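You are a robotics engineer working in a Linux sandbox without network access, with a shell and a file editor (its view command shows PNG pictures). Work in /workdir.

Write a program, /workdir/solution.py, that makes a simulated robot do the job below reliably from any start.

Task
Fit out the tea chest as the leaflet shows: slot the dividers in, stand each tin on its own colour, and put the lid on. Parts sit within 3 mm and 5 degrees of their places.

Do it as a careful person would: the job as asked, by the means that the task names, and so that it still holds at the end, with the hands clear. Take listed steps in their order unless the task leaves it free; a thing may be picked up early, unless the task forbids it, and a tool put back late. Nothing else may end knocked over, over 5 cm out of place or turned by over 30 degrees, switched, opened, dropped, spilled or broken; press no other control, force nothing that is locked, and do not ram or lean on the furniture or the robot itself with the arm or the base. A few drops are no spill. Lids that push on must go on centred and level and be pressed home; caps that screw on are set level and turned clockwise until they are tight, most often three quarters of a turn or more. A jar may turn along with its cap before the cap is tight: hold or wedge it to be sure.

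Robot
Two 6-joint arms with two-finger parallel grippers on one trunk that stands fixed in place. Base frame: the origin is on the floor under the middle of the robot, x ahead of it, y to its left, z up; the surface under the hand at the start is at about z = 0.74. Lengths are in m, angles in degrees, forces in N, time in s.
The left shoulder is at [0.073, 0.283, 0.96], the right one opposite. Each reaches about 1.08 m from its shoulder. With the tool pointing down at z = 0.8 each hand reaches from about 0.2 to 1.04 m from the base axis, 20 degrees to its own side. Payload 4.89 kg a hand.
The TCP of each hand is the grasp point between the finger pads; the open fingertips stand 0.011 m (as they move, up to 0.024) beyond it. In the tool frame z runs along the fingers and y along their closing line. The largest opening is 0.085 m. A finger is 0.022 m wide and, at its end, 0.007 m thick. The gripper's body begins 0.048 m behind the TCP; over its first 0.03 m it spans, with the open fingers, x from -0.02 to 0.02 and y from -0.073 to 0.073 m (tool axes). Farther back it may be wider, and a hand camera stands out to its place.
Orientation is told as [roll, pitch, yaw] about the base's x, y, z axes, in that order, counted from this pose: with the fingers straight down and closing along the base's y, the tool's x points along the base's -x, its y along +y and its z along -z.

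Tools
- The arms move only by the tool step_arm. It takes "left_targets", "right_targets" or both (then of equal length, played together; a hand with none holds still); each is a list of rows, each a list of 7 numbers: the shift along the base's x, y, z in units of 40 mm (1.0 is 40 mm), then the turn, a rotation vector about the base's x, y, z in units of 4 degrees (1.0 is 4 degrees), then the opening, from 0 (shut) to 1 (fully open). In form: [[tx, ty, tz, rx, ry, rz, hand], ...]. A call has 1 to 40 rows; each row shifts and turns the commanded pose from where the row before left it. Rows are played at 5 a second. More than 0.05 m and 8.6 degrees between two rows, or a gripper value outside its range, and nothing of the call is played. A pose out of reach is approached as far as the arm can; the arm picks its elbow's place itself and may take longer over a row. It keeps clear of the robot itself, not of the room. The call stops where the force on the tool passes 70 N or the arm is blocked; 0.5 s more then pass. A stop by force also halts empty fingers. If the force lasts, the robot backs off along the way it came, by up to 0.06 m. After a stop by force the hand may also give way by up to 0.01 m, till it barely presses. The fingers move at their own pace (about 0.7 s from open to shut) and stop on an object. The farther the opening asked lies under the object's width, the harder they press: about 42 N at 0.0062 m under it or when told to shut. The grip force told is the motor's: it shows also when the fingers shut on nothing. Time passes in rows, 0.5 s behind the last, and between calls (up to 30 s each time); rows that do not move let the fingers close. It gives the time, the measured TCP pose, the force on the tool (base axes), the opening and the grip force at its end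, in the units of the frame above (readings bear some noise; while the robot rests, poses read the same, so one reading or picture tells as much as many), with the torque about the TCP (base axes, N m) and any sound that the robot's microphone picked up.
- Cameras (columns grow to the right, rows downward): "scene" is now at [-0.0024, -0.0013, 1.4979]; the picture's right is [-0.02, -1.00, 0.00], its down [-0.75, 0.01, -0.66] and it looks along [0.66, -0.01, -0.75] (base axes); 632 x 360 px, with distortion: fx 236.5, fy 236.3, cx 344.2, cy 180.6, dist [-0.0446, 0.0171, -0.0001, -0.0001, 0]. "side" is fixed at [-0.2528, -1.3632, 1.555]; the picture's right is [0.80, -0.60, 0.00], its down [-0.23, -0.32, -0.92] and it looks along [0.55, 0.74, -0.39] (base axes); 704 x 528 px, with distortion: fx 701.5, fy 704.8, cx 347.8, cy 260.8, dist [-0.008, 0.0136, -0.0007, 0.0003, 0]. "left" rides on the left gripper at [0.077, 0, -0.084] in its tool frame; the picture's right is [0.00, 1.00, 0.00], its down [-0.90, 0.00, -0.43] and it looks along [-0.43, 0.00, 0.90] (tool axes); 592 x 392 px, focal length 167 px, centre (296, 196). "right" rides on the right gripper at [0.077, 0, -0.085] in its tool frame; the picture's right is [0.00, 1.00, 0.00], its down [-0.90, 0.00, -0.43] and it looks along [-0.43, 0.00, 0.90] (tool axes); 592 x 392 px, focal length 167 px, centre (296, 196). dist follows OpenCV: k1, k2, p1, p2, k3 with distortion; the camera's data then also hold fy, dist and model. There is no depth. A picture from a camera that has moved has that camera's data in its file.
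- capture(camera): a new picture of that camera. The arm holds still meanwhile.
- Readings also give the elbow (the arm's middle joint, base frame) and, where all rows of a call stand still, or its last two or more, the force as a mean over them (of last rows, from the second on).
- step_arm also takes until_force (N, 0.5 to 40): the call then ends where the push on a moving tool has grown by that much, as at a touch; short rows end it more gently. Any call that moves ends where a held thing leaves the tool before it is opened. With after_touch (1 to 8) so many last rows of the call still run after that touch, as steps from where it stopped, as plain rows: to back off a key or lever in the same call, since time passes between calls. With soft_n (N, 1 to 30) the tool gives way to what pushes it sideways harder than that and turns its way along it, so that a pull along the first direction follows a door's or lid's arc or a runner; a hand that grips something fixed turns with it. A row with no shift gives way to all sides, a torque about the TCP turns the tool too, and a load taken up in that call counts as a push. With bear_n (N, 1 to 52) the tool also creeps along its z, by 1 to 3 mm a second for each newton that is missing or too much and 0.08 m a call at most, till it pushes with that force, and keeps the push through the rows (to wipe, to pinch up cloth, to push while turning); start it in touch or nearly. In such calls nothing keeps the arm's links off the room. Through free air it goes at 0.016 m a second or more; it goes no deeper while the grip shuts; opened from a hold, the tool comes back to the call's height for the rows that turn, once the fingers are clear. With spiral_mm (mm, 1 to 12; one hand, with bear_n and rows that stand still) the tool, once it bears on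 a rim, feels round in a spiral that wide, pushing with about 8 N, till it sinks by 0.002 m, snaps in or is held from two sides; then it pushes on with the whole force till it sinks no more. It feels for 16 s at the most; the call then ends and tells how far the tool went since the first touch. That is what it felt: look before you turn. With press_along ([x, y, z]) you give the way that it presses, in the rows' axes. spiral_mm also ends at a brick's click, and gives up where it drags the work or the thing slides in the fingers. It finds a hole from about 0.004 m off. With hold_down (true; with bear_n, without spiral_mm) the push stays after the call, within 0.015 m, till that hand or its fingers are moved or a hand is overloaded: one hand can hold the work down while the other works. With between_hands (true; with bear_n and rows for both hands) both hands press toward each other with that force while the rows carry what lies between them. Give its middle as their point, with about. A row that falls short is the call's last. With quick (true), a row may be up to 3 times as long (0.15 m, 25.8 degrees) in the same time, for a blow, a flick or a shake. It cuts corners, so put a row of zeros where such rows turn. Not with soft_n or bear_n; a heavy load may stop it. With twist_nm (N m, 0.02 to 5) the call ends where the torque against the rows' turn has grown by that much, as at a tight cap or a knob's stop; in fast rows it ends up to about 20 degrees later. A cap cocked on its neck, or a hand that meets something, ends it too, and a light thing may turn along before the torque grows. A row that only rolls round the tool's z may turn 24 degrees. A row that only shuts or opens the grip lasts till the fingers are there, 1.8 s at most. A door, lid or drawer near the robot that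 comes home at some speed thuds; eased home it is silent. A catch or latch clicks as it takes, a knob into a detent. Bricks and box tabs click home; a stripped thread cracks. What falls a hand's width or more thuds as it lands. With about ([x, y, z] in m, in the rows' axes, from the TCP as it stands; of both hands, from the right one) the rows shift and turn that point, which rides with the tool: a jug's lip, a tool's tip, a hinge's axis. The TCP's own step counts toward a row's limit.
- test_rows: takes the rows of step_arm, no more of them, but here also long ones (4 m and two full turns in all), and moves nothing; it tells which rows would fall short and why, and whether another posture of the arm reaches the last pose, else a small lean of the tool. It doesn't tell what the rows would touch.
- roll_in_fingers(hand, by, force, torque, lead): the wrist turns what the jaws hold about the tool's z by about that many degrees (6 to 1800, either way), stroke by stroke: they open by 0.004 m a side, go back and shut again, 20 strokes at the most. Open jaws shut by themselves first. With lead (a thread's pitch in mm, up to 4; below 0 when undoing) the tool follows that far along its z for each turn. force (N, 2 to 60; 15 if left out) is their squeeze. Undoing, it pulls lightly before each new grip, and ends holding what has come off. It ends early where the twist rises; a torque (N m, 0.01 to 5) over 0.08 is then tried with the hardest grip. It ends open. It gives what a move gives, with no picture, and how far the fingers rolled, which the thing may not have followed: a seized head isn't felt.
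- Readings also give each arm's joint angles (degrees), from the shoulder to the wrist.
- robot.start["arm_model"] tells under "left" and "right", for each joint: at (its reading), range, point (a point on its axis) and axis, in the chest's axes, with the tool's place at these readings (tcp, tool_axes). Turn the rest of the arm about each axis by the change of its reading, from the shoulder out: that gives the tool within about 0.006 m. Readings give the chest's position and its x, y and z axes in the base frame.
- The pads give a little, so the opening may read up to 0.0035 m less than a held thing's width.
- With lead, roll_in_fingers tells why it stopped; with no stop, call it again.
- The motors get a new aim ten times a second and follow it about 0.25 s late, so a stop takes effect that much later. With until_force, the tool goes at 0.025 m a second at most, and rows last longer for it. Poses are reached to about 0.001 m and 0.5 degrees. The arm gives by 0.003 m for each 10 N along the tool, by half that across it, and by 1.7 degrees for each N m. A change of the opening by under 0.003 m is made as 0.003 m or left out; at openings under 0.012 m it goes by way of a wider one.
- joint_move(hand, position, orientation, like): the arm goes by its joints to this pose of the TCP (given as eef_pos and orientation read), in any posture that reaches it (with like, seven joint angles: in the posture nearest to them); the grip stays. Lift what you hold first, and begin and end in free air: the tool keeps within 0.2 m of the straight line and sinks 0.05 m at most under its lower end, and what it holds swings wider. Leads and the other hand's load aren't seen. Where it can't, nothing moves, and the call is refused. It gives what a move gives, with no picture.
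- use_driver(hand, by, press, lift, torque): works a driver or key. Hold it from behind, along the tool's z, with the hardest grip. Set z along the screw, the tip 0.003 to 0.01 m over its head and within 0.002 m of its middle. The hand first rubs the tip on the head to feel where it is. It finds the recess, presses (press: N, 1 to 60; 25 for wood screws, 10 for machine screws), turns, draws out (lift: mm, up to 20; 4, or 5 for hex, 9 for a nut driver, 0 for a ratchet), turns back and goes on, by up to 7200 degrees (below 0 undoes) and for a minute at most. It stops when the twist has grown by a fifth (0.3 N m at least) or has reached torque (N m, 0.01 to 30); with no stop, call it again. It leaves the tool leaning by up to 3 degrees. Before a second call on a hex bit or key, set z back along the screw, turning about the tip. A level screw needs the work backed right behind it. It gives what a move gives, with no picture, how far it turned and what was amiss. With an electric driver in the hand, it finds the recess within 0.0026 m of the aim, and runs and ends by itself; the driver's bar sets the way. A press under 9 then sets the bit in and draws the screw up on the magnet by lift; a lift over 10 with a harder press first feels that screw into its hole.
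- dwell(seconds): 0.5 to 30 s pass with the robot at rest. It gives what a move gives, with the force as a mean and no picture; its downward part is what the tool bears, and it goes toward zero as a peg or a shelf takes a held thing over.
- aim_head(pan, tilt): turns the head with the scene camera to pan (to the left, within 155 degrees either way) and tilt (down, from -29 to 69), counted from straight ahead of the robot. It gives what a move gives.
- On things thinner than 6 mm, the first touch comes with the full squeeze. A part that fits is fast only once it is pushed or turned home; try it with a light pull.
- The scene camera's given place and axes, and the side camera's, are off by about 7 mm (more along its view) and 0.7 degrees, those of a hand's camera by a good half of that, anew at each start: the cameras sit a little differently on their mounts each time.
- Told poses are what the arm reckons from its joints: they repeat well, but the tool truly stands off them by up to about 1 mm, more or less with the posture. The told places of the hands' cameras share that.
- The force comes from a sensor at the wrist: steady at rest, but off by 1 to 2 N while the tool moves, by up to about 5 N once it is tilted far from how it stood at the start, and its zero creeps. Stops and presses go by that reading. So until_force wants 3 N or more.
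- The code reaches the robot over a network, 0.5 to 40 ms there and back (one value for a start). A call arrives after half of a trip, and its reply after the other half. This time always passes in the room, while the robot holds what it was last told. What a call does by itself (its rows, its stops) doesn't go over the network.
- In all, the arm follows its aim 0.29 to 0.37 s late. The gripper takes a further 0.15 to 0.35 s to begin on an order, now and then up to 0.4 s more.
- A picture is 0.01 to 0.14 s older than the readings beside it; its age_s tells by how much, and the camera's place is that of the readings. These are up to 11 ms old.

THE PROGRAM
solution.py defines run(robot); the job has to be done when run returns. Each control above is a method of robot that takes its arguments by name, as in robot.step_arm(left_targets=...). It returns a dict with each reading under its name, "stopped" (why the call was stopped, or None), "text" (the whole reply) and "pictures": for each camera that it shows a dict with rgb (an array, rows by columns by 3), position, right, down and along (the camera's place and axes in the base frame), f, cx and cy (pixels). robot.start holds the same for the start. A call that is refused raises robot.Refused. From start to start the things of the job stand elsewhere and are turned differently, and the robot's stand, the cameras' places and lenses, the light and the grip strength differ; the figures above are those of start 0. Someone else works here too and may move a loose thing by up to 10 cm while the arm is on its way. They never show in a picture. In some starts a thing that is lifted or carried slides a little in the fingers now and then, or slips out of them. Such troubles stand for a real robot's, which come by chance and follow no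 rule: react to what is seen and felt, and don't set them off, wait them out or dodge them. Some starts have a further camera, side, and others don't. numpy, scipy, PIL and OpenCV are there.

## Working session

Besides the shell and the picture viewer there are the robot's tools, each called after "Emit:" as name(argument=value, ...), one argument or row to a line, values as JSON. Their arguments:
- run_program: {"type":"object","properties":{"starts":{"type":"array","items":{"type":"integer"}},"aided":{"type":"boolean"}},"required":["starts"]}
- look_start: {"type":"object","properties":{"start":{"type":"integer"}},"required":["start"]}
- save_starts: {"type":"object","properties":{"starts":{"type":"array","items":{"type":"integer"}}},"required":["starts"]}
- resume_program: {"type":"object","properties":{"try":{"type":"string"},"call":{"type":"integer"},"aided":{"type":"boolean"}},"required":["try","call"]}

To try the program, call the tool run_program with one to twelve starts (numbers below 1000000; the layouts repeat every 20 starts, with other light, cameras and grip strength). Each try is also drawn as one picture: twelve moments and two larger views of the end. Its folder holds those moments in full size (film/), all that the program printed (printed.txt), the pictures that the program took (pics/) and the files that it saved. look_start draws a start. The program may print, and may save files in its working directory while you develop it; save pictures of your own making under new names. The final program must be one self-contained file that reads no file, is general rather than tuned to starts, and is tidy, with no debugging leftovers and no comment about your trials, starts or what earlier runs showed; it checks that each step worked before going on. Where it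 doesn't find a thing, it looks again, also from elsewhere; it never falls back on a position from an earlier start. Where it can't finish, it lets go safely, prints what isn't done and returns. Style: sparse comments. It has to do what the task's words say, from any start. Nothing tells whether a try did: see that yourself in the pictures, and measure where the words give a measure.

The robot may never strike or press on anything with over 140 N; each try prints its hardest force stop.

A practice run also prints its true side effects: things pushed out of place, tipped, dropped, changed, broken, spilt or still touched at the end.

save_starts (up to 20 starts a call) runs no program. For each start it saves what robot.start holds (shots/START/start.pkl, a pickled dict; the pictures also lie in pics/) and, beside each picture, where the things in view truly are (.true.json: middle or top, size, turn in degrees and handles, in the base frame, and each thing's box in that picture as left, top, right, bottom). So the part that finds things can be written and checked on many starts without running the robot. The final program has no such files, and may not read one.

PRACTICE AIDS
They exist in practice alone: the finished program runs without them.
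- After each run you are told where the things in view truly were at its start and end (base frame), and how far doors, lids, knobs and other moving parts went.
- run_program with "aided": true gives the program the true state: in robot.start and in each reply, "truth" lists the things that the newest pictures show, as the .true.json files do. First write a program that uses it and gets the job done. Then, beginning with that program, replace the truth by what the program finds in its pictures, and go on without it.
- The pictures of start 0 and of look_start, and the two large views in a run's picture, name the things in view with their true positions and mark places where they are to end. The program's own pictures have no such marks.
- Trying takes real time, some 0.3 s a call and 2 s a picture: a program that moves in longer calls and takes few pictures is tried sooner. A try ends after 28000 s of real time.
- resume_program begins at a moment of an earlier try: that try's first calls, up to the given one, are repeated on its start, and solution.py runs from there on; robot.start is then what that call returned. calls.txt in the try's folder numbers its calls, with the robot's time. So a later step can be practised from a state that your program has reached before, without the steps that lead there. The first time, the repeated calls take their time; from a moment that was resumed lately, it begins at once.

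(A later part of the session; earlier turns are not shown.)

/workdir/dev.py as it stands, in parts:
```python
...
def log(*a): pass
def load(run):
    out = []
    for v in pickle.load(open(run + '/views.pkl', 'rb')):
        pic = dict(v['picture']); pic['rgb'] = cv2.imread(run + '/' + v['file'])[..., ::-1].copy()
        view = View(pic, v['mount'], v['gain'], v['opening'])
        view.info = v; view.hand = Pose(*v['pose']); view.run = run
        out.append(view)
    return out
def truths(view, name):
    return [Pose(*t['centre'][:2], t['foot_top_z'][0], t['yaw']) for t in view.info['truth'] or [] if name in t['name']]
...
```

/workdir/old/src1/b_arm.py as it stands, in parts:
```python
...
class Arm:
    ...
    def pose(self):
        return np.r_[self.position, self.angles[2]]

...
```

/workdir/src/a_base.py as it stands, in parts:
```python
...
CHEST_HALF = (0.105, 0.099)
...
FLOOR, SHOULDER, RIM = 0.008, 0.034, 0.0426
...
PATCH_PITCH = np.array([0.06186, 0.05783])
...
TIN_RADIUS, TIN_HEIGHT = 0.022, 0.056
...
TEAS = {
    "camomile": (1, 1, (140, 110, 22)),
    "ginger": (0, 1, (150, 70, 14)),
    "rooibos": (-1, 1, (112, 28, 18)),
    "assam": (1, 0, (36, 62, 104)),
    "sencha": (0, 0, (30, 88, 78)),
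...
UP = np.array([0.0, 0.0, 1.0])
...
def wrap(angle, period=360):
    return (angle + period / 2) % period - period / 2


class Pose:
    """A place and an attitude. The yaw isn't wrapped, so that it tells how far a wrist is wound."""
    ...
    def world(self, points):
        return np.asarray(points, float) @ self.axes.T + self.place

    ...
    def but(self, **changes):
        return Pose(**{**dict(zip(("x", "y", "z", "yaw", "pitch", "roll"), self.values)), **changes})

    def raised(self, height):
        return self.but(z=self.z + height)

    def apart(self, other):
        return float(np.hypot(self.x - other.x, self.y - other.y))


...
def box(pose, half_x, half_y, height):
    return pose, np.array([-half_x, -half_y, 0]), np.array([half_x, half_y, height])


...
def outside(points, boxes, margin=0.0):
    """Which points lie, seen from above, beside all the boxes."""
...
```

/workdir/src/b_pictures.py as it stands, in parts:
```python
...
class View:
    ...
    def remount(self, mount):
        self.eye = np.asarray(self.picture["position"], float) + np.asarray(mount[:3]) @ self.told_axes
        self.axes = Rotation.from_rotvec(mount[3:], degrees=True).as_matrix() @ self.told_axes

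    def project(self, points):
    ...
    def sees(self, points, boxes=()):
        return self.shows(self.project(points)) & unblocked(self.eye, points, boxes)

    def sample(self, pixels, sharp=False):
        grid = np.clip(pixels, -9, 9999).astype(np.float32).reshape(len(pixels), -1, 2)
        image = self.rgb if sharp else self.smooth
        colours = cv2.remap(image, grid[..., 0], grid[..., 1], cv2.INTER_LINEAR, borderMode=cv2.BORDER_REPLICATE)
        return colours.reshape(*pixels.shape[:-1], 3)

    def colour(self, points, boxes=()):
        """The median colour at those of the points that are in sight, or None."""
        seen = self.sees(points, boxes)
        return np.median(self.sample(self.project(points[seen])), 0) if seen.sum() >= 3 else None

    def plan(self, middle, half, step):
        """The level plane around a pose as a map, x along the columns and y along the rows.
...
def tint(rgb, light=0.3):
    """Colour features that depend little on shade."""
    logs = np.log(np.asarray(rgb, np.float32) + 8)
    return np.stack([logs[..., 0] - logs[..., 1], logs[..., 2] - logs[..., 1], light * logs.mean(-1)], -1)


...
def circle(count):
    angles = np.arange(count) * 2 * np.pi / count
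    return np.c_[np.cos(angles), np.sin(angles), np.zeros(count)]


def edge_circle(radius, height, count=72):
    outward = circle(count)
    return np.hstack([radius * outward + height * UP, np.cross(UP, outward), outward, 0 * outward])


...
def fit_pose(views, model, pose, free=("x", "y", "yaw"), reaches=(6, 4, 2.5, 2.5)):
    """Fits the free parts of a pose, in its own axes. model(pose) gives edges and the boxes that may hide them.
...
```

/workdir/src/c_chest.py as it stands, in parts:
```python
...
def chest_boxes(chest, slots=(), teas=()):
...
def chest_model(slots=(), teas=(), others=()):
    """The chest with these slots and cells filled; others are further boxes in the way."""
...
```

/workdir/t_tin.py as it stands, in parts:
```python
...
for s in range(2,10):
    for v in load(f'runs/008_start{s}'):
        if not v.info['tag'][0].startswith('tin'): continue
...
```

View /workdir/v/a.png

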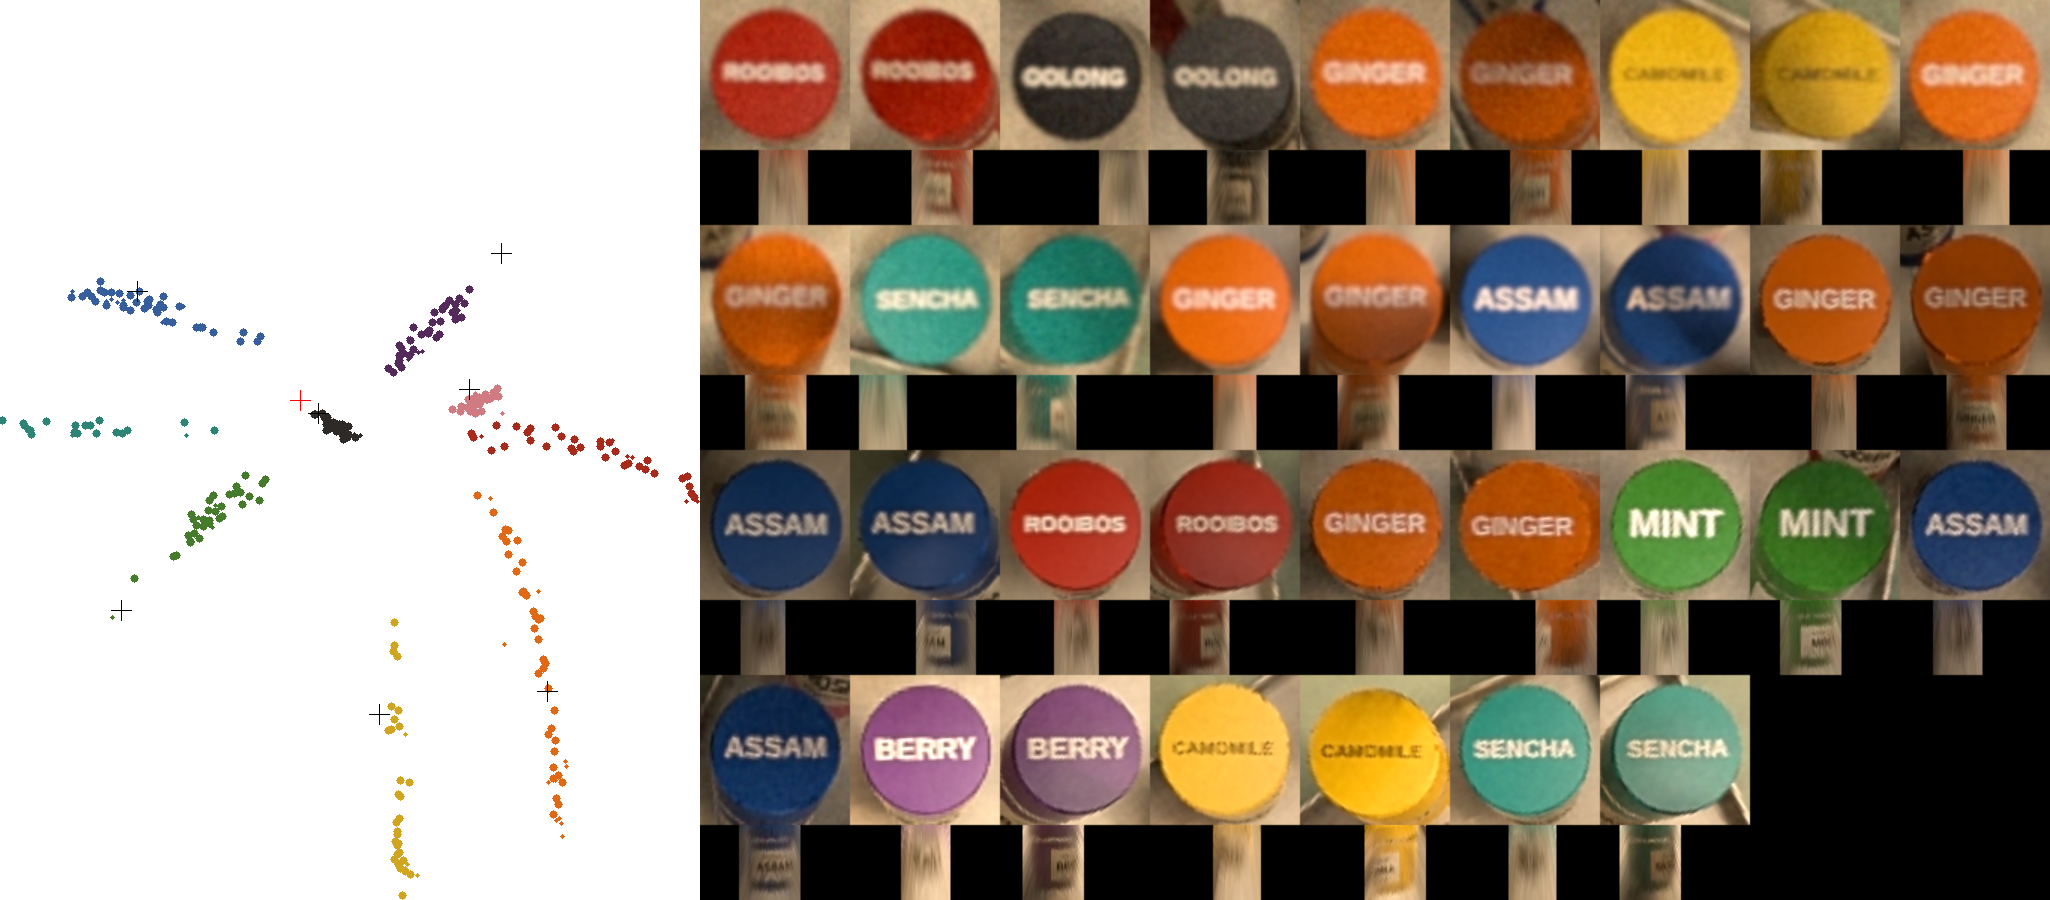

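```bash
cd /workdir && python3 - <<'E'
from dev import *
rows=[]
for s in (2,3,5,9):
    V=load(f'runs/008_start{s}')
    mount=V[5].info['mount']
    tiles=[]
    vs=V[:5]
    for v in vs: v.remount(mount)
    ch=truths(vs[0],'chest')[0]
    ch,sup=fit_pose(vs,chest_model(),ch,('x','y','z','yaw'))
    for tea in TEAS:
        ax=np.arange(-52,53)*0.0005; x,y=np.meshgrid(ax,-ax[20:-20])
        P=(ch*Pose(*(PATCH_PITCH*TEAS[tea][:2]),FLOOR)).world(np.stack([x,y,0*x],-1))
        ims=[v.sample(v.project(P),True) for v in vs if v.sees(P[20:-20:6,::8].reshape(-1,3),chest_boxes(ch)).all()]
        im=np.clip(np.mean(ims,0)*1.5,0,255).astype(np.uint8)[...,::-1].copy(); cv2.putText(im,str(len(ims)),(2,10),0,.3,(255,255,255))
        im[32,:6]=255; im[:6,52]=255
        tiles.append(im)
    rows.append(np.hstack(tiles))
    tiles=[]
    for tea in TEAS:
        best=None
        for v in V:
            if not v.info['tag'][0].startswith('tin'): continue
            t=[q for q in truths(v,tea) ]
            if not t or not v.sees(t[0].world(circle(12)*.022+UP*.056)).all(): continue
            d=np.linalg.norm(v.eye-t[0].place)
            if best is None or d<best[0]: best=(d,v,t[0])
        _,v,t=best
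        q,_=fit_pose([v],tin_model,t,('x','y'),(3,2,2))
        im=np.clip(v.sample(v.project(q.world(np.stack([x,y,0*x+.056],-1))),True)*1.5,0,255).astype(np.uint8)[...,::-1].copy()
        im[32,:6]=255; im[:6,52]=255
        tiles.append(im)
    rows.append(np.hstack(tiles))
cv2.imwrite('v/a.png',cv2.resize(np.vstack(rows),None,fx=2,fy=2))
E
```

```text
(no output)
```

View /workdir/v/a.png

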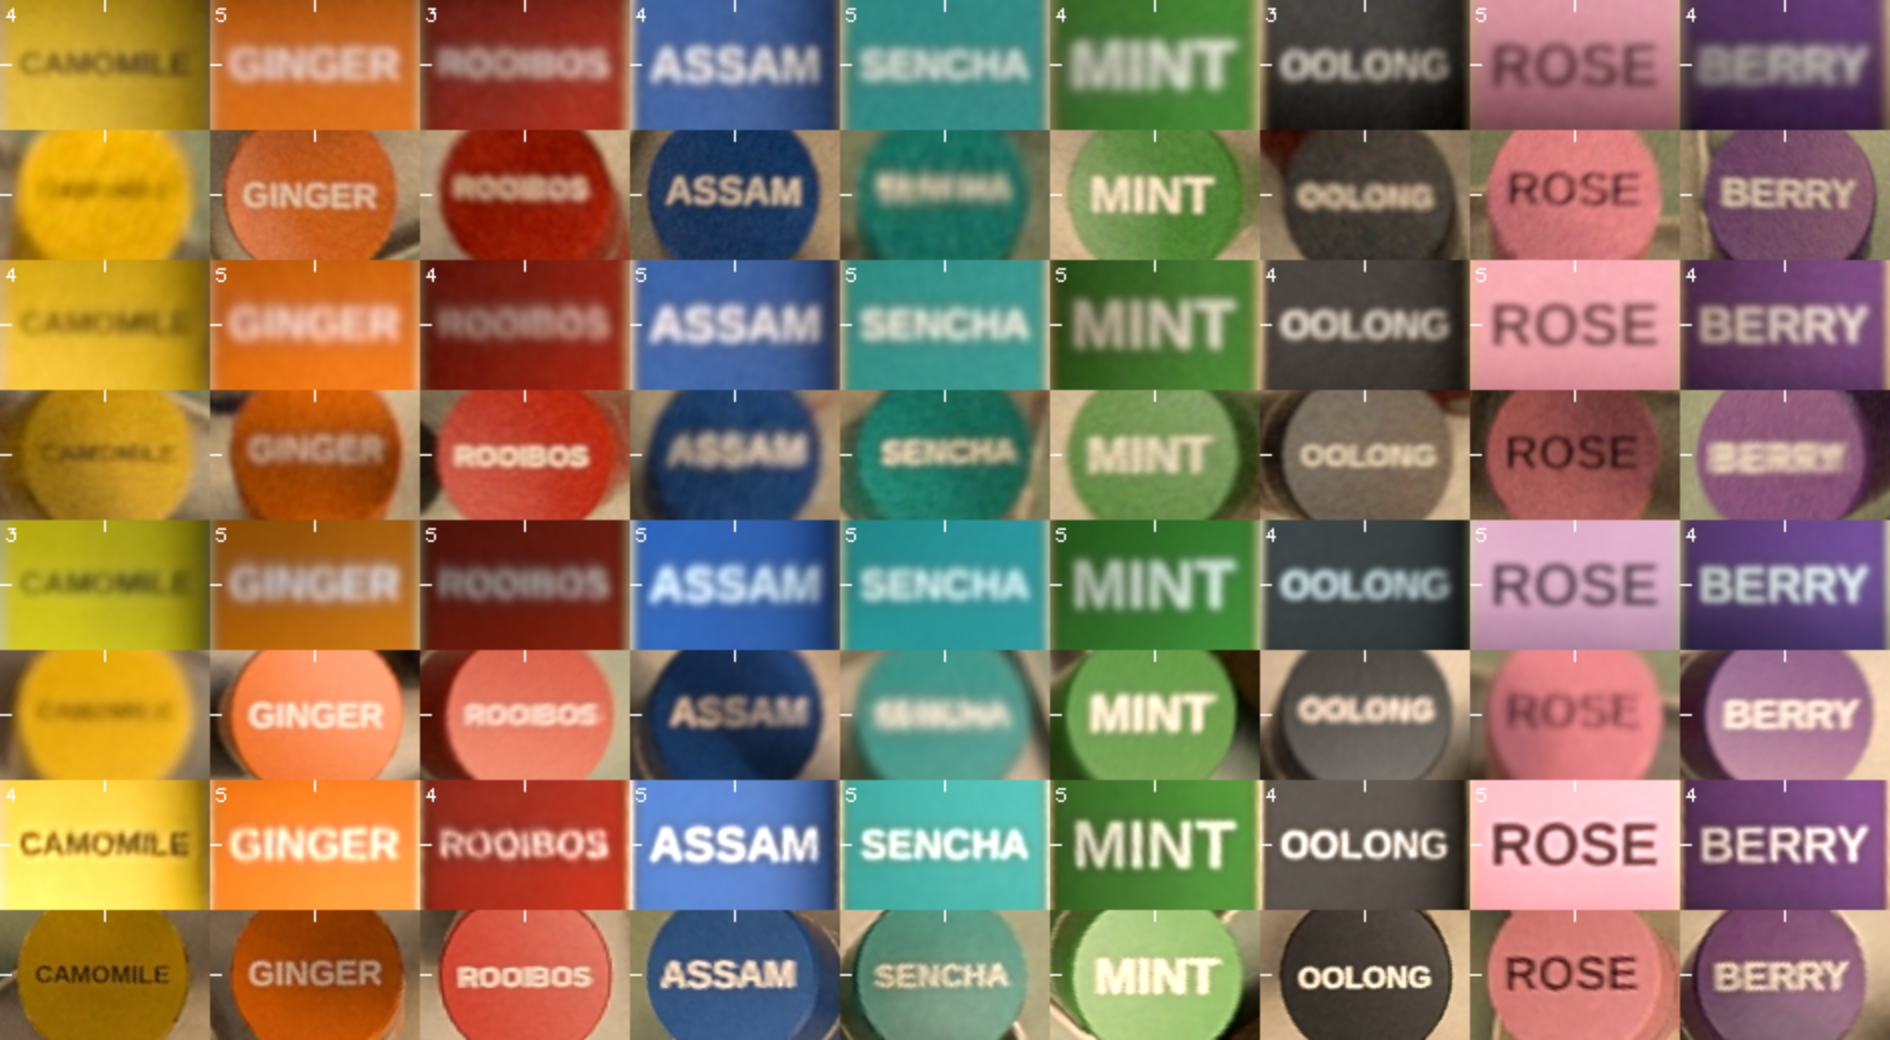

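```bash
cd /workdir && cat > src/e_tins.py <<'E'
# ---------------------------------------------------------------- the tins

TOP_RADIUS = 0.0216
GLARE = np.array([0.13, -0.15])
# The tint of each tin's top; glare washes it out toward GLARE.
TOP_TINTS = {"camomile": (0.28, -1.6), "ginger": (0.67, -0.9), "rooibos": (1.0, -0.3), "assam": (-0.5, 0.42),
             "sencha": (-0.8, -0.12), "mint": (-0.3, -0.55), "oolong": (0.1, -0.11), "rose": (0.52, 0.0),
             "berry": (0.38, 0.3)}
NAME_SCALES = (0.77, 0.805)


def search_discs(view, near, half, step=0.00125):
    """The places of tins whose tops show round, on the level of a pose and around it, the clearest first."""
    points, rgb, valid = view.plan(near.raised(TIN_HEIGHT), half + TOP_RADIUS, step)
    dy, dx = np.gradient(np.log(cv2.GaussianBlur(rgb, (0, 0), 1) + 20), axis=(0, 1))
    slope = ((dx + 1j * dy) ** 2).sum(-1) * valid / ((dx ** 2 + dy ** 2).sum(-1) + 0.03 ** 2)
    radius = TOP_RADIUS / step
    axis = np.arange(-round(radius) - 2, round(radius) + 3)
    offset = axis + 1j * axis[:, None]
    ring = np.exp(-0.5 * ((np.abs(offset) - radius) / 0.6) ** 2 + 2j * np.angle(offset))
    ring /= np.abs(ring).sum()
    score = sum(cv2.filter2D(part(slope).astype(np.float32), -1, part(ring).astype(np.float32),
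                             borderType=cv2.BORDER_CONSTANT) for part in (np.real, np.imag))
    peaks = (score > 0.45) & (score >= cv2.dilate(score, (np.abs(offset) < 1.8 * radius).astype(np.uint8)))
    return [Pose(x, y, near.z) for x, y, _ in points[peaks][np.argsort(-score[peaks])]]


def tea_of(colour):
    """The tea whose tin has this colour, or None."""
    if colour is None:
        return None
    seen = tint(colour)[:2] - GLARE
    if np.linalg.norm(seen) < 0.14:
        return "oolong" if colour.mean() < 85 else None
    hues = {tea: np.subtract(top, GLARE) for tea, top in TOP_TINTS.items() if tea != "oolong"}
    return max(hues, key=lambda tea: seen @ hues[tea] / np.linalg.norm(hues[tea]))


def top_colour(view, tin):
    return view.colour(tin.world(np.vstack([radius * circle(36) for radius in (0.015, 0.018)]) + UP * TIN_HEIGHT))


def tin_model(pose):
    return edge_circle(TOP_RADIUS, TIN_HEIGHT), ()


def name_points(pose, scale=1.0, margin=0):
    x, y = np.meshgrid(np.arange(-45 - margin, 46 + margin), np.arange(-15 - margin, 16 + margin))
    return pose.world(np.dstack([x, y, 0 * x]) * 0.0005 * scale)


def lettering(view, points):
    grey = np.log(view.sample(view.project(points)).mean(-1) + 20)
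    return grey - cv2.GaussianBlur(grey, (0, 0), 5)


def read_patches(views, chest):
    """The name printed on each patch, as a template for the same name on its tin."""
    names = {}
    for tea, (column, row, _) in TEAS.items():
        points = name_points(chest * Pose(*(PATCH_PITCH * (column, row)), FLOOR))
        shares = [view.sees(points[::5, ::5].reshape(-1, 3), chest_boxes(chest)).mean() for view in views]
        names[tea] = np.mean([lettering(view, points) for view, share in zip(views, shares) if share == max(shares)], 0)
    return names


def read_name(view, tin, name):
    """The tin's pose, turned as the name on its top runs, and how well that name matches."""
    def match(yaw, scale):
        seen = lettering(view, name_points(tin.but(yaw=yaw) * Pose(z=TIN_HEIGHT), scale, 4))
        return float(cv2.matchTemplate(seen, name, cv2.TM_CCOEFF_NORMED).max())

    rough = max(range(-90, 90, 6), key=lambda yaw: match(yaw, NAME_SCALES[1]))
    score, yaw = max((match(rough + flip + change, scale), rough + flip + change)
                     for flip in (0, 180) for change in range(-6, 7) for scale in NAME_SCALES)
    return tin.but(yaw=wrap(yaw)), score


E
cat > t_tin.py <<'E'
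from dev import *
import time
for s in range(2,10):
    V=load(f'runs/008_start{s}')
    for v in V[:5]: v.remount(V[5].info['mount'])
    ch,sup=fit_pose(V[:5],chest_model(),truths(V[0],'chest')[0],('x','y','z','yaw'))
    names=read_patches(V[:5],ch)
    for v in V:
        if not v.info['tag'][0].startswith('tin'): continue
        T={t['name'][:-4]:Pose(*t['centre'][:2],t['foot_top_z'][0],t['yaw']) for t in v.info['truth'] if t['name'].endswith('tin')}
        survey=v.info['tag'][0]=='tin survey'
        near=Pose(0.63,0.3,0.743) if survey else T[v.info['tag'][1]].but(z=0.743)
        D=[p for p in search_discs(v,near,0.28 if survey else 0.1) if outside(p.place,[box(ch,*CHEST_HALF,RIM)])]
        out=[]
        for p in D:
            k=min(T,key=lambda k:T[k].apart(p)); c=top_colour(v,p)
            if T[k].apart(p)>0.008: out.append(('FALSE',round(T[k].apart(p)*1000),tea_of(c))); continue
            if tea_of(c)!=k: out.append(('WRONG',k,tea_of(c),c.round(),tint(c)))
            if not survey and k==v.info['tag'][1]:
                q,sup=fit_pose([v],tin_model,p.but(z=T[k].z),('x','y'),(3,2,2))
                t0=time.time(); r,sc=read_name(v,q,names[k]); dt=time.time()-t0
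                def m(yaw,n): return max(float(cv2.matchTemplate(lettering(v,name_points(q.but(yaw=yaw+d)*Pose(z=TIN_HEIGHT),sc_,4)),n,cv2.TM_CCOEFF_NORMED).max()) for sc_ in NAME_SCALES for d in (-2,0,2))
                out.append((k,'sup %.2f'%sup,'dyaw %.0f'%wrap(r.yaw-T[k].yaw),'sc %.2f flip %.2f other %.2f'%(sc,m(T[k].yaw+180,names[k]),max(m(T[k].yaw,names[o]) for o in names if o!=k)),((q.place-T[k].place)*1000).round(1)[:2].tolist()))
        if out: print(s,v.info['tag'][0],*out)
print(dt)
E
python3 t_tin.py
```

```text
2 tin survey ('FALSE', 12, 'assam')
2 tin first ('rooibos', 'sup 0.94', 'dyaw 0', 'sc 0.95 flip 0.93 other 0.86', [-1.5, 0.5])
2 tin pre ('rooibos', 'sup 0.97', 'dyaw 0', 'sc 0.95 flip 0.92 other 0.86', [-2.0, -0.1])
2 tin first ('oolong', 'sup 1.00', 'dyaw -1', 'sc 0.90 flip 0.79 other 0.88', [-1.8, 0.2])
2 tin pre ('oolong', 'sup 0.69', 'dyaw 0', 'sc 0.91 flip 0.77 other 0.86', [-1.5, -0.1])
2 tin first ('ginger', 'sup 0.94', 'dyaw -1', 'sc 0.96 flip 0.84 other 0.85', [-0.9, -0.1])
2 tin pre ('ginger', 'sup 0.92', 'dyaw -1', 'sc 0.95 flip 0.81 other 0.83', [-1.3, -0.1])
3 tin first ('camomile', 'sup 0.99', 'dyaw 0', 'sc 0.89 flip 0.78 other 0.26', [0.4, -0.5])
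3 tin pre ('camomile', 'sup 0.89', 'dyaw 0', 'sc 0.86 flip 0.77 other 0.26', [0.5, -0.6])
3 tin first ('ginger', 'sup 0.96', 'dyaw 0', 'sc 0.94 flip 0.82 other 0.85', [0.9, -1.0])
3 tin pre ('ginger', 'sup 0.82', 'dyaw 0', 'sc 0.93 flip 0.81 other 0.83', [0.7, -0.4])
3 tin first ('sencha', 'sup 0.93', 'dyaw 1', 'sc 0.96 flip 0.78 other 0.85', [0.8, -0.7])
3 tin pre ('sencha', 'sup 0.92', 'dyaw 1', 'sc 0.96 flip 0.78 other 0.86', [0.3, -1.1])
4 tin survey ('FALSE', 44, 'oolong')
4 tin first ('berry', 'sup 0.89', 'dyaw -1', 'sc 0.91 flip 0.72 other 0.76', [0.6, 1.2]) ('FALSE', 48, 'oolong')
4 tin pre ('WRONG', 'ginger', 'camomile', array([124.,  54.,   2.], dtype=float32), array([ 0.7511, -1.8574,  1.1295], dtype=float32)) ('berry', 'sup 0.86', 'dyaw 0', 'sc 0.91 flip 0.66 other 0.70', [0.2, 1.3])
4 tin first ('oolong', 'sup 1.00', 'dyaw 0', 'sc 0.93 flip 0.83 other 0.86', [0.1, 1.3])
4 tin pre ('oolong', 'sup 0.93', 'dyaw 0', 'sc 0.92 flip 0.85 other 0.86', [0.4, 0.3])
4 tin first ('ginger', 'sup 0.99', 'dyaw 0', 'sc 0.96 flip 0.82 other 0.88', [-0.0, 1.5]) ('FALSE', 46, 'oolong') ('FALSE', 48, 'oolong')
4 tin pre ('WRONG', 'ginger', 'camomile', array([145.,  64.,   4.], dtype=float32), array([ 0.746 , -1.8141,  1.1777], dtype=float32)) ('ginger', 'sup 0.99', 'dyaw -1', 'sc 0.96 flip 0.81 other 0.84', [-0.6, 0.4])
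5 tin survey ('WRONG', 'ginger', 'camomile', array([138.,  62.,   4.], dtype=float32), array([ 0.7384, -1.7822,  1.1683], dtype=float32))
5 tin survey ('WRONG', 'ginger', 'camomile', array([150.,  68.,   5.], dtype=float32), array([ 0.7246, -1.7715,  1.1959], dtype=float32)) ('FALSE', 41, 'oolong') ('FALSE', 41, None)
5 tin first ('ginger', 'sup 0.99', 'dyaw 0', 'sc 0.93 flip 0.82 other 0.83', [0.8, -1.6]) ('FALSE', 54, 'oolong')
5 tin pre ('ginger', 'sup 0.60', 'dyaw 0', 'sc 0.92 flip 0.81 other 0.82', [0.7, -1.1]) ('FALSE', 10, 'oolong')
5 tin first ('assam', 'sup 1.00', 'dyaw 0', 'sc 0.94 flip 0.72 other 0.76', [0.9, -1.6]) ('FALSE', 40, 'ginger')
5 tin pre ('assam', 'sup 0.88', 'dyaw 0', 'sc 0.93 flip 0.71 other 0.74', [0.9, -1.4]) ('FALSE', 49, 'oolong')
6 tin survey ('FALSE', 25, 'rose') ('FALSE', 28, 'ginger')
6 tin first ('assam', 'sup 1.00', 'dyaw 0', 'sc 0.95 flip 0.67 other 0.71', [0.5, 0.4])
6 tin pre ('assam', 'sup 0.99', 'dyaw 0', 'sc 0.95 flip 0.67 other 0.69', [-0.2, 0.4])
6 tin first ('sencha', 'sup 0.96', 'dyaw 0', 'sc 0.96 flip 0.70 other 0.78', [0.3, -0.1])
6 tin pre ('sencha', 'sup 0.93', 'dyaw 0', 'sc 0.96 flip 0.70 other 0.78', [-0.0, -0.9])
6 tin first ('rooibos', 'sup 1.00', 'dyaw 0', 'sc 0.92 flip 0.87 other 0.76', [0.2, -0.4])
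6 tin pre ('rooibos', 'sup 0.85', 'dyaw 0', 'sc 0.94 flip 0.89 other 0.78', [0.3, -0.6])
7 tin first ('ginger', 'sup 0.94', 'dyaw 0', 'sc 0.94 flip 0.75 other 0.75', [1.2, 0.5])
7 tin pre ('ginger', 'sup 0.83', 'dyaw 0', 'sc 0.94 flip 0.74 other 0.72', [1.0, 0.6])
7 tin first ('assam', 'sup 0.97', 'dyaw 0', 'sc 0.95 flip 0.62 other 0.66', [0.7, 0.3])
7 tin pre ('assam', 'sup 0.96', 'dyaw 0', 'sc 0.95 flip 0.63 other 0.66', [1.3, -0.6]) ('WRONG', 'ginger', 'camomile', array([117.,  52.,   2.], dtype=float32), array([ 0.7336, -1.8282,  1.1189], dtype=float32))
7 tin first ('rooibos', 'sup 0.99', 'dyaw 0', 'sc 0.92 flip 0.88 other 0.72', [1.5, -0.4])
7 tin pre ('rooibos', 'sup 0.75', 'dyaw 0', 'sc 0.91 flip 0.86 other 0.72', [1.5, -0.6])
8 tin survey ('WRONG', 'ginger', 'camomile', array([119.,  53.,   3.], dtype=float32), array([ 0.7276, -1.735 ,  1.1341], dtype=float32))
8 tin first ('ginger', 'sup 0.93', 'dyaw 0', 'sc 0.93 flip 0.74 other 0.73', [-0.5, -0.7])
8 tin pre ('WRONG', 'ginger', 'camomile', array([112.,  49.,   1.], dtype=float32), array([ 0.7518, -1.8329,  1.103 ], dtype=float32)) ('ginger', 'sup 0.86', 'dyaw 0', 'sc 0.89 flip 0.70 other 0.73', [-0.4, -1.5])
8 tin first ('mint', 'sup 0.88', 'dyaw 0', 'sc 0.94 flip 0.50 other 0.45', [-0.5, -1.0]) ('FALSE', 42, 'sencha')
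8 tin pre ('mint', 'sup 0.83', 'dyaw 0', 'sc 0.94 flip 0.60 other 0.46', [-0.8, -0.6])
8 tin first ('assam', 'sup 0.94', 'dyaw 0', 'sc 0.94 flip 0.61 other 0.65', [-0.1, -1.3])
8 tin pre ('assam', 'sup 0.99', 'dyaw 0', 'sc 0.95 flip 0.62 other 0.67', [-0.5, -1.3])
9 tin first ('berry', 'sup 0.88', 'dyaw 0', 'sc 0.90 flip 0.45 other 0.58', [-1.5, 0.2])
9 tin pre ('berry', 'sup 0.65', 'dyaw 0', 'sc 0.91 flip 0.44 other 0.59', [-1.4, 1.4])
9 tin first ('camomile', 'sup 0.94', 'dyaw 0', 'sc 0.90 flip 0.76 other 0.26', [-1.6, -0.2])
9 tin pre ('camomile', 'sup 0.90', 'dyaw 0', 'sc 0.90 flip 0.72 other 0.25', [-2.4, -0.8])
9 tin first ('sencha', 'sup 1.00', 'dyaw 1', 'sc 0.96 flip 0.58 other 0.68', [-2.3, -0.5])
9 tin pre ('sencha', 'sup 0.67', 'dyaw 1', 'sc 0.95 flip 0.56 other 0.66', [-1.9, 0.9])
0.07584857940673828
```

```bash
cd /workdir && python3 - <<'E'
from dev import *
rows=pickle.load(open('v/rows.pkl','rb'))
F={}
for r in rows:
    if r[8] is None or r[4]<0.5: continue
    c=r[8]/np.array([1.14,1,0.86])
    h,s,v=cv2.cvtColor(c.astype(np.float32)[None,None]/255,cv2.COLOR_RGB2HSV)[0,0]
    F.setdefault(r[2],[]).append((wrap(h),s,v*255))
for k in TEAS:
    a=np.array(F[k]); a[:,0]=a[:,0]%360 if k in('sencha','assam') else a[:,0]
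    print(k,len(a),'hue',np.percentile(a[:,0],[0,5,50,95,100]).round(),'sat',np.percentile(a[:,1],[0,50,100]).round(2),'val',np.percentile(a[:,2],[0,50,100]).round())
for s in range(2,10):
    V=load(f'runs/008_start{s}')
    for v in V[:5]: v.remount(V[5].info['mount'])
    ch,sup=fit_pose(V[:5],chest_model(),truths(V[0],'chest')[0],('x','y','z','yaw'))
    names=read_patches(V[:5],ch)
    for v in V:
        if v.info['tag'][0] not in('tin first','tin pre'): continue
        for k in ('rooibos','oolong','camomile'):
            t=truths(v,k)
            if not t or np.linalg.norm(v.eye-t[0].place)>0.235 or not v.sees(t[0].world(circle(12)*.022+UP*.056)).all(): continue
            q,sup=fit_pose([v],tin_model,t[0],('x','y'),(3,2,2))
            o=[]
            for f in (lambda a:a, lambda a:a-cv2.blur(a,(11,1)), lambda a:np.gradient(a,axis=1)):
                m=lambda yaw: max(float(cv2.matchTemplate(f(lettering(v,name_points(q.but(yaw=yaw+d)*Pose(z=TIN_HEIGHT),sc_,4))),f(names[k]),cv2.TM_CCOEFF_NORMED).max()) for sc_ in NAME_SCALES for d in (-1,0,1))
                o.append('%.2f %.2f'%(m(q.yaw),m(q.yaw+180)))
            if k=='rooibos' or s<4: print(s,k,round(np.linalg.norm(v.eye-t[0].place),3),o)
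E
```

```text
camomile 36 hue [47. 47. 49. 50. 51.] sat [0.66 0.91 0.98] val [ 75. 132. 145.]
ginger 49 hue [20. 22. 27. 30. 31.] sat [0.51 0.85 0.99] val [ 75. 128. 150.]
rooibos 44 hue [-3. -1.  5. 11. 12.] sat [0.33 0.61 0.94] val [ 81. 122. 153.]
assam 47 hue [216. 216. 218. 221. 223.] sat [0.5  0.74 0.83] val [ 58.  84. 104.]
sencha 31 hue [177. 178. 181. 185. 186.] sat [0.33 0.63 0.84] val [ 59.  99. 119.]
mint 37 hue [109. 113. 118. 131. 137.] sat [0.21 0.35 0.64] val [ 60. 105. 135.]
oolong 52 hue [-178. -160.  -20.  154.  175.] sat [0.   0.04 0.18] val [13. 36. 71.]
rose 34 hue [-24. -22. -18. -11.  -8.] sat [0.28 0.35 0.4 ] val [ 71. 124. 145.]
berry 46 hue [-97. -96. -89. -84. -82.] sat [0.25 0.37 0.5 ] val [ 65.  97. 126.]
2 rooibos 0.206 ['0.95 0.93', '0.68 0.64', '0.83 0.73']
2 oolong 0.217 ['0.93 0.75', '0.85 0.41', '0.87 0.45']
2 rooibos 0.188 ['0.96 0.92', '0.72 0.68', '0.82 0.73']
2 rooibos 0.221 ['0.95 0.92', '0.71 0.62', '0.81 0.70']
2 oolong 0.205 ['0.90 0.79', '0.79 0.40', '0.83 0.48']
2 oolong 0.188 ['0.91 0.77', '0.80 0.43', '0.83 0.49']
3 rooibos 0.22 ['0.77 0.73', '0.61 0.45', '0.67 0.52']
3 oolong 0.206 ['0.93 0.76', '0.85 0.48', '0.87 0.52']
3 camomile 0.206 ['0.89 0.78', '0.71 0.48', '0.70 0.50']
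3 oolong 0.186 ['0.92 0.75', '0.84 0.52', '0.87 0.54']
3 camomile 0.188 ['0.86 0.77', '0.70 0.52', '0.68 0.51']
3 rooibos 0.206 ['0.82 0.80', '0.67 0.53', '0.76 0.60']
3 oolong 0.226 ['0.90 0.75', '0.83 0.48', '0.87 0.52']
3 camomile 0.23 ['0.89 0.78', '0.69 0.49', '0.71 0.50']
3 rooibos 0.182 ['0.84 0.80', '0.72 0.62', '0.77 0.65']
3 oolong 0.221 ['0.90 0.80', '0.82 0.53', '0.81 0.53']
4 rooibos 0.185 ['0.90 0.85', '0.73 0.54', '0.85 0.59']
6 rooibos 0.201 ['0.85 0.80', '0.70 0.55', '0.79 0.61']
6 rooibos 0.18 ['0.86 0.81', '0.72 0.57', '0.76 0.65']
6 rooibos 0.202 ['0.92 0.87', '0.76 0.61', '0.85 0.66']
6 rooibos 0.183 ['0.94 0.89', '0.76 0.59', '0.83 0.65']
7 rooibos 0.209 ['0.92 0.88', '0.77 0.61', '0.83 0.63']
7 rooibos 0.19 ['0.91 0.86', '0.78 0.59', '0.81 0.60']
8 rooibos 0.234 ['0.88 0.79', '0.55 0.45', '0.60 0.49']
9 rooibos 0.209 ['0.81 0.75', '0.72 0.51', '0.75 0.56']
```

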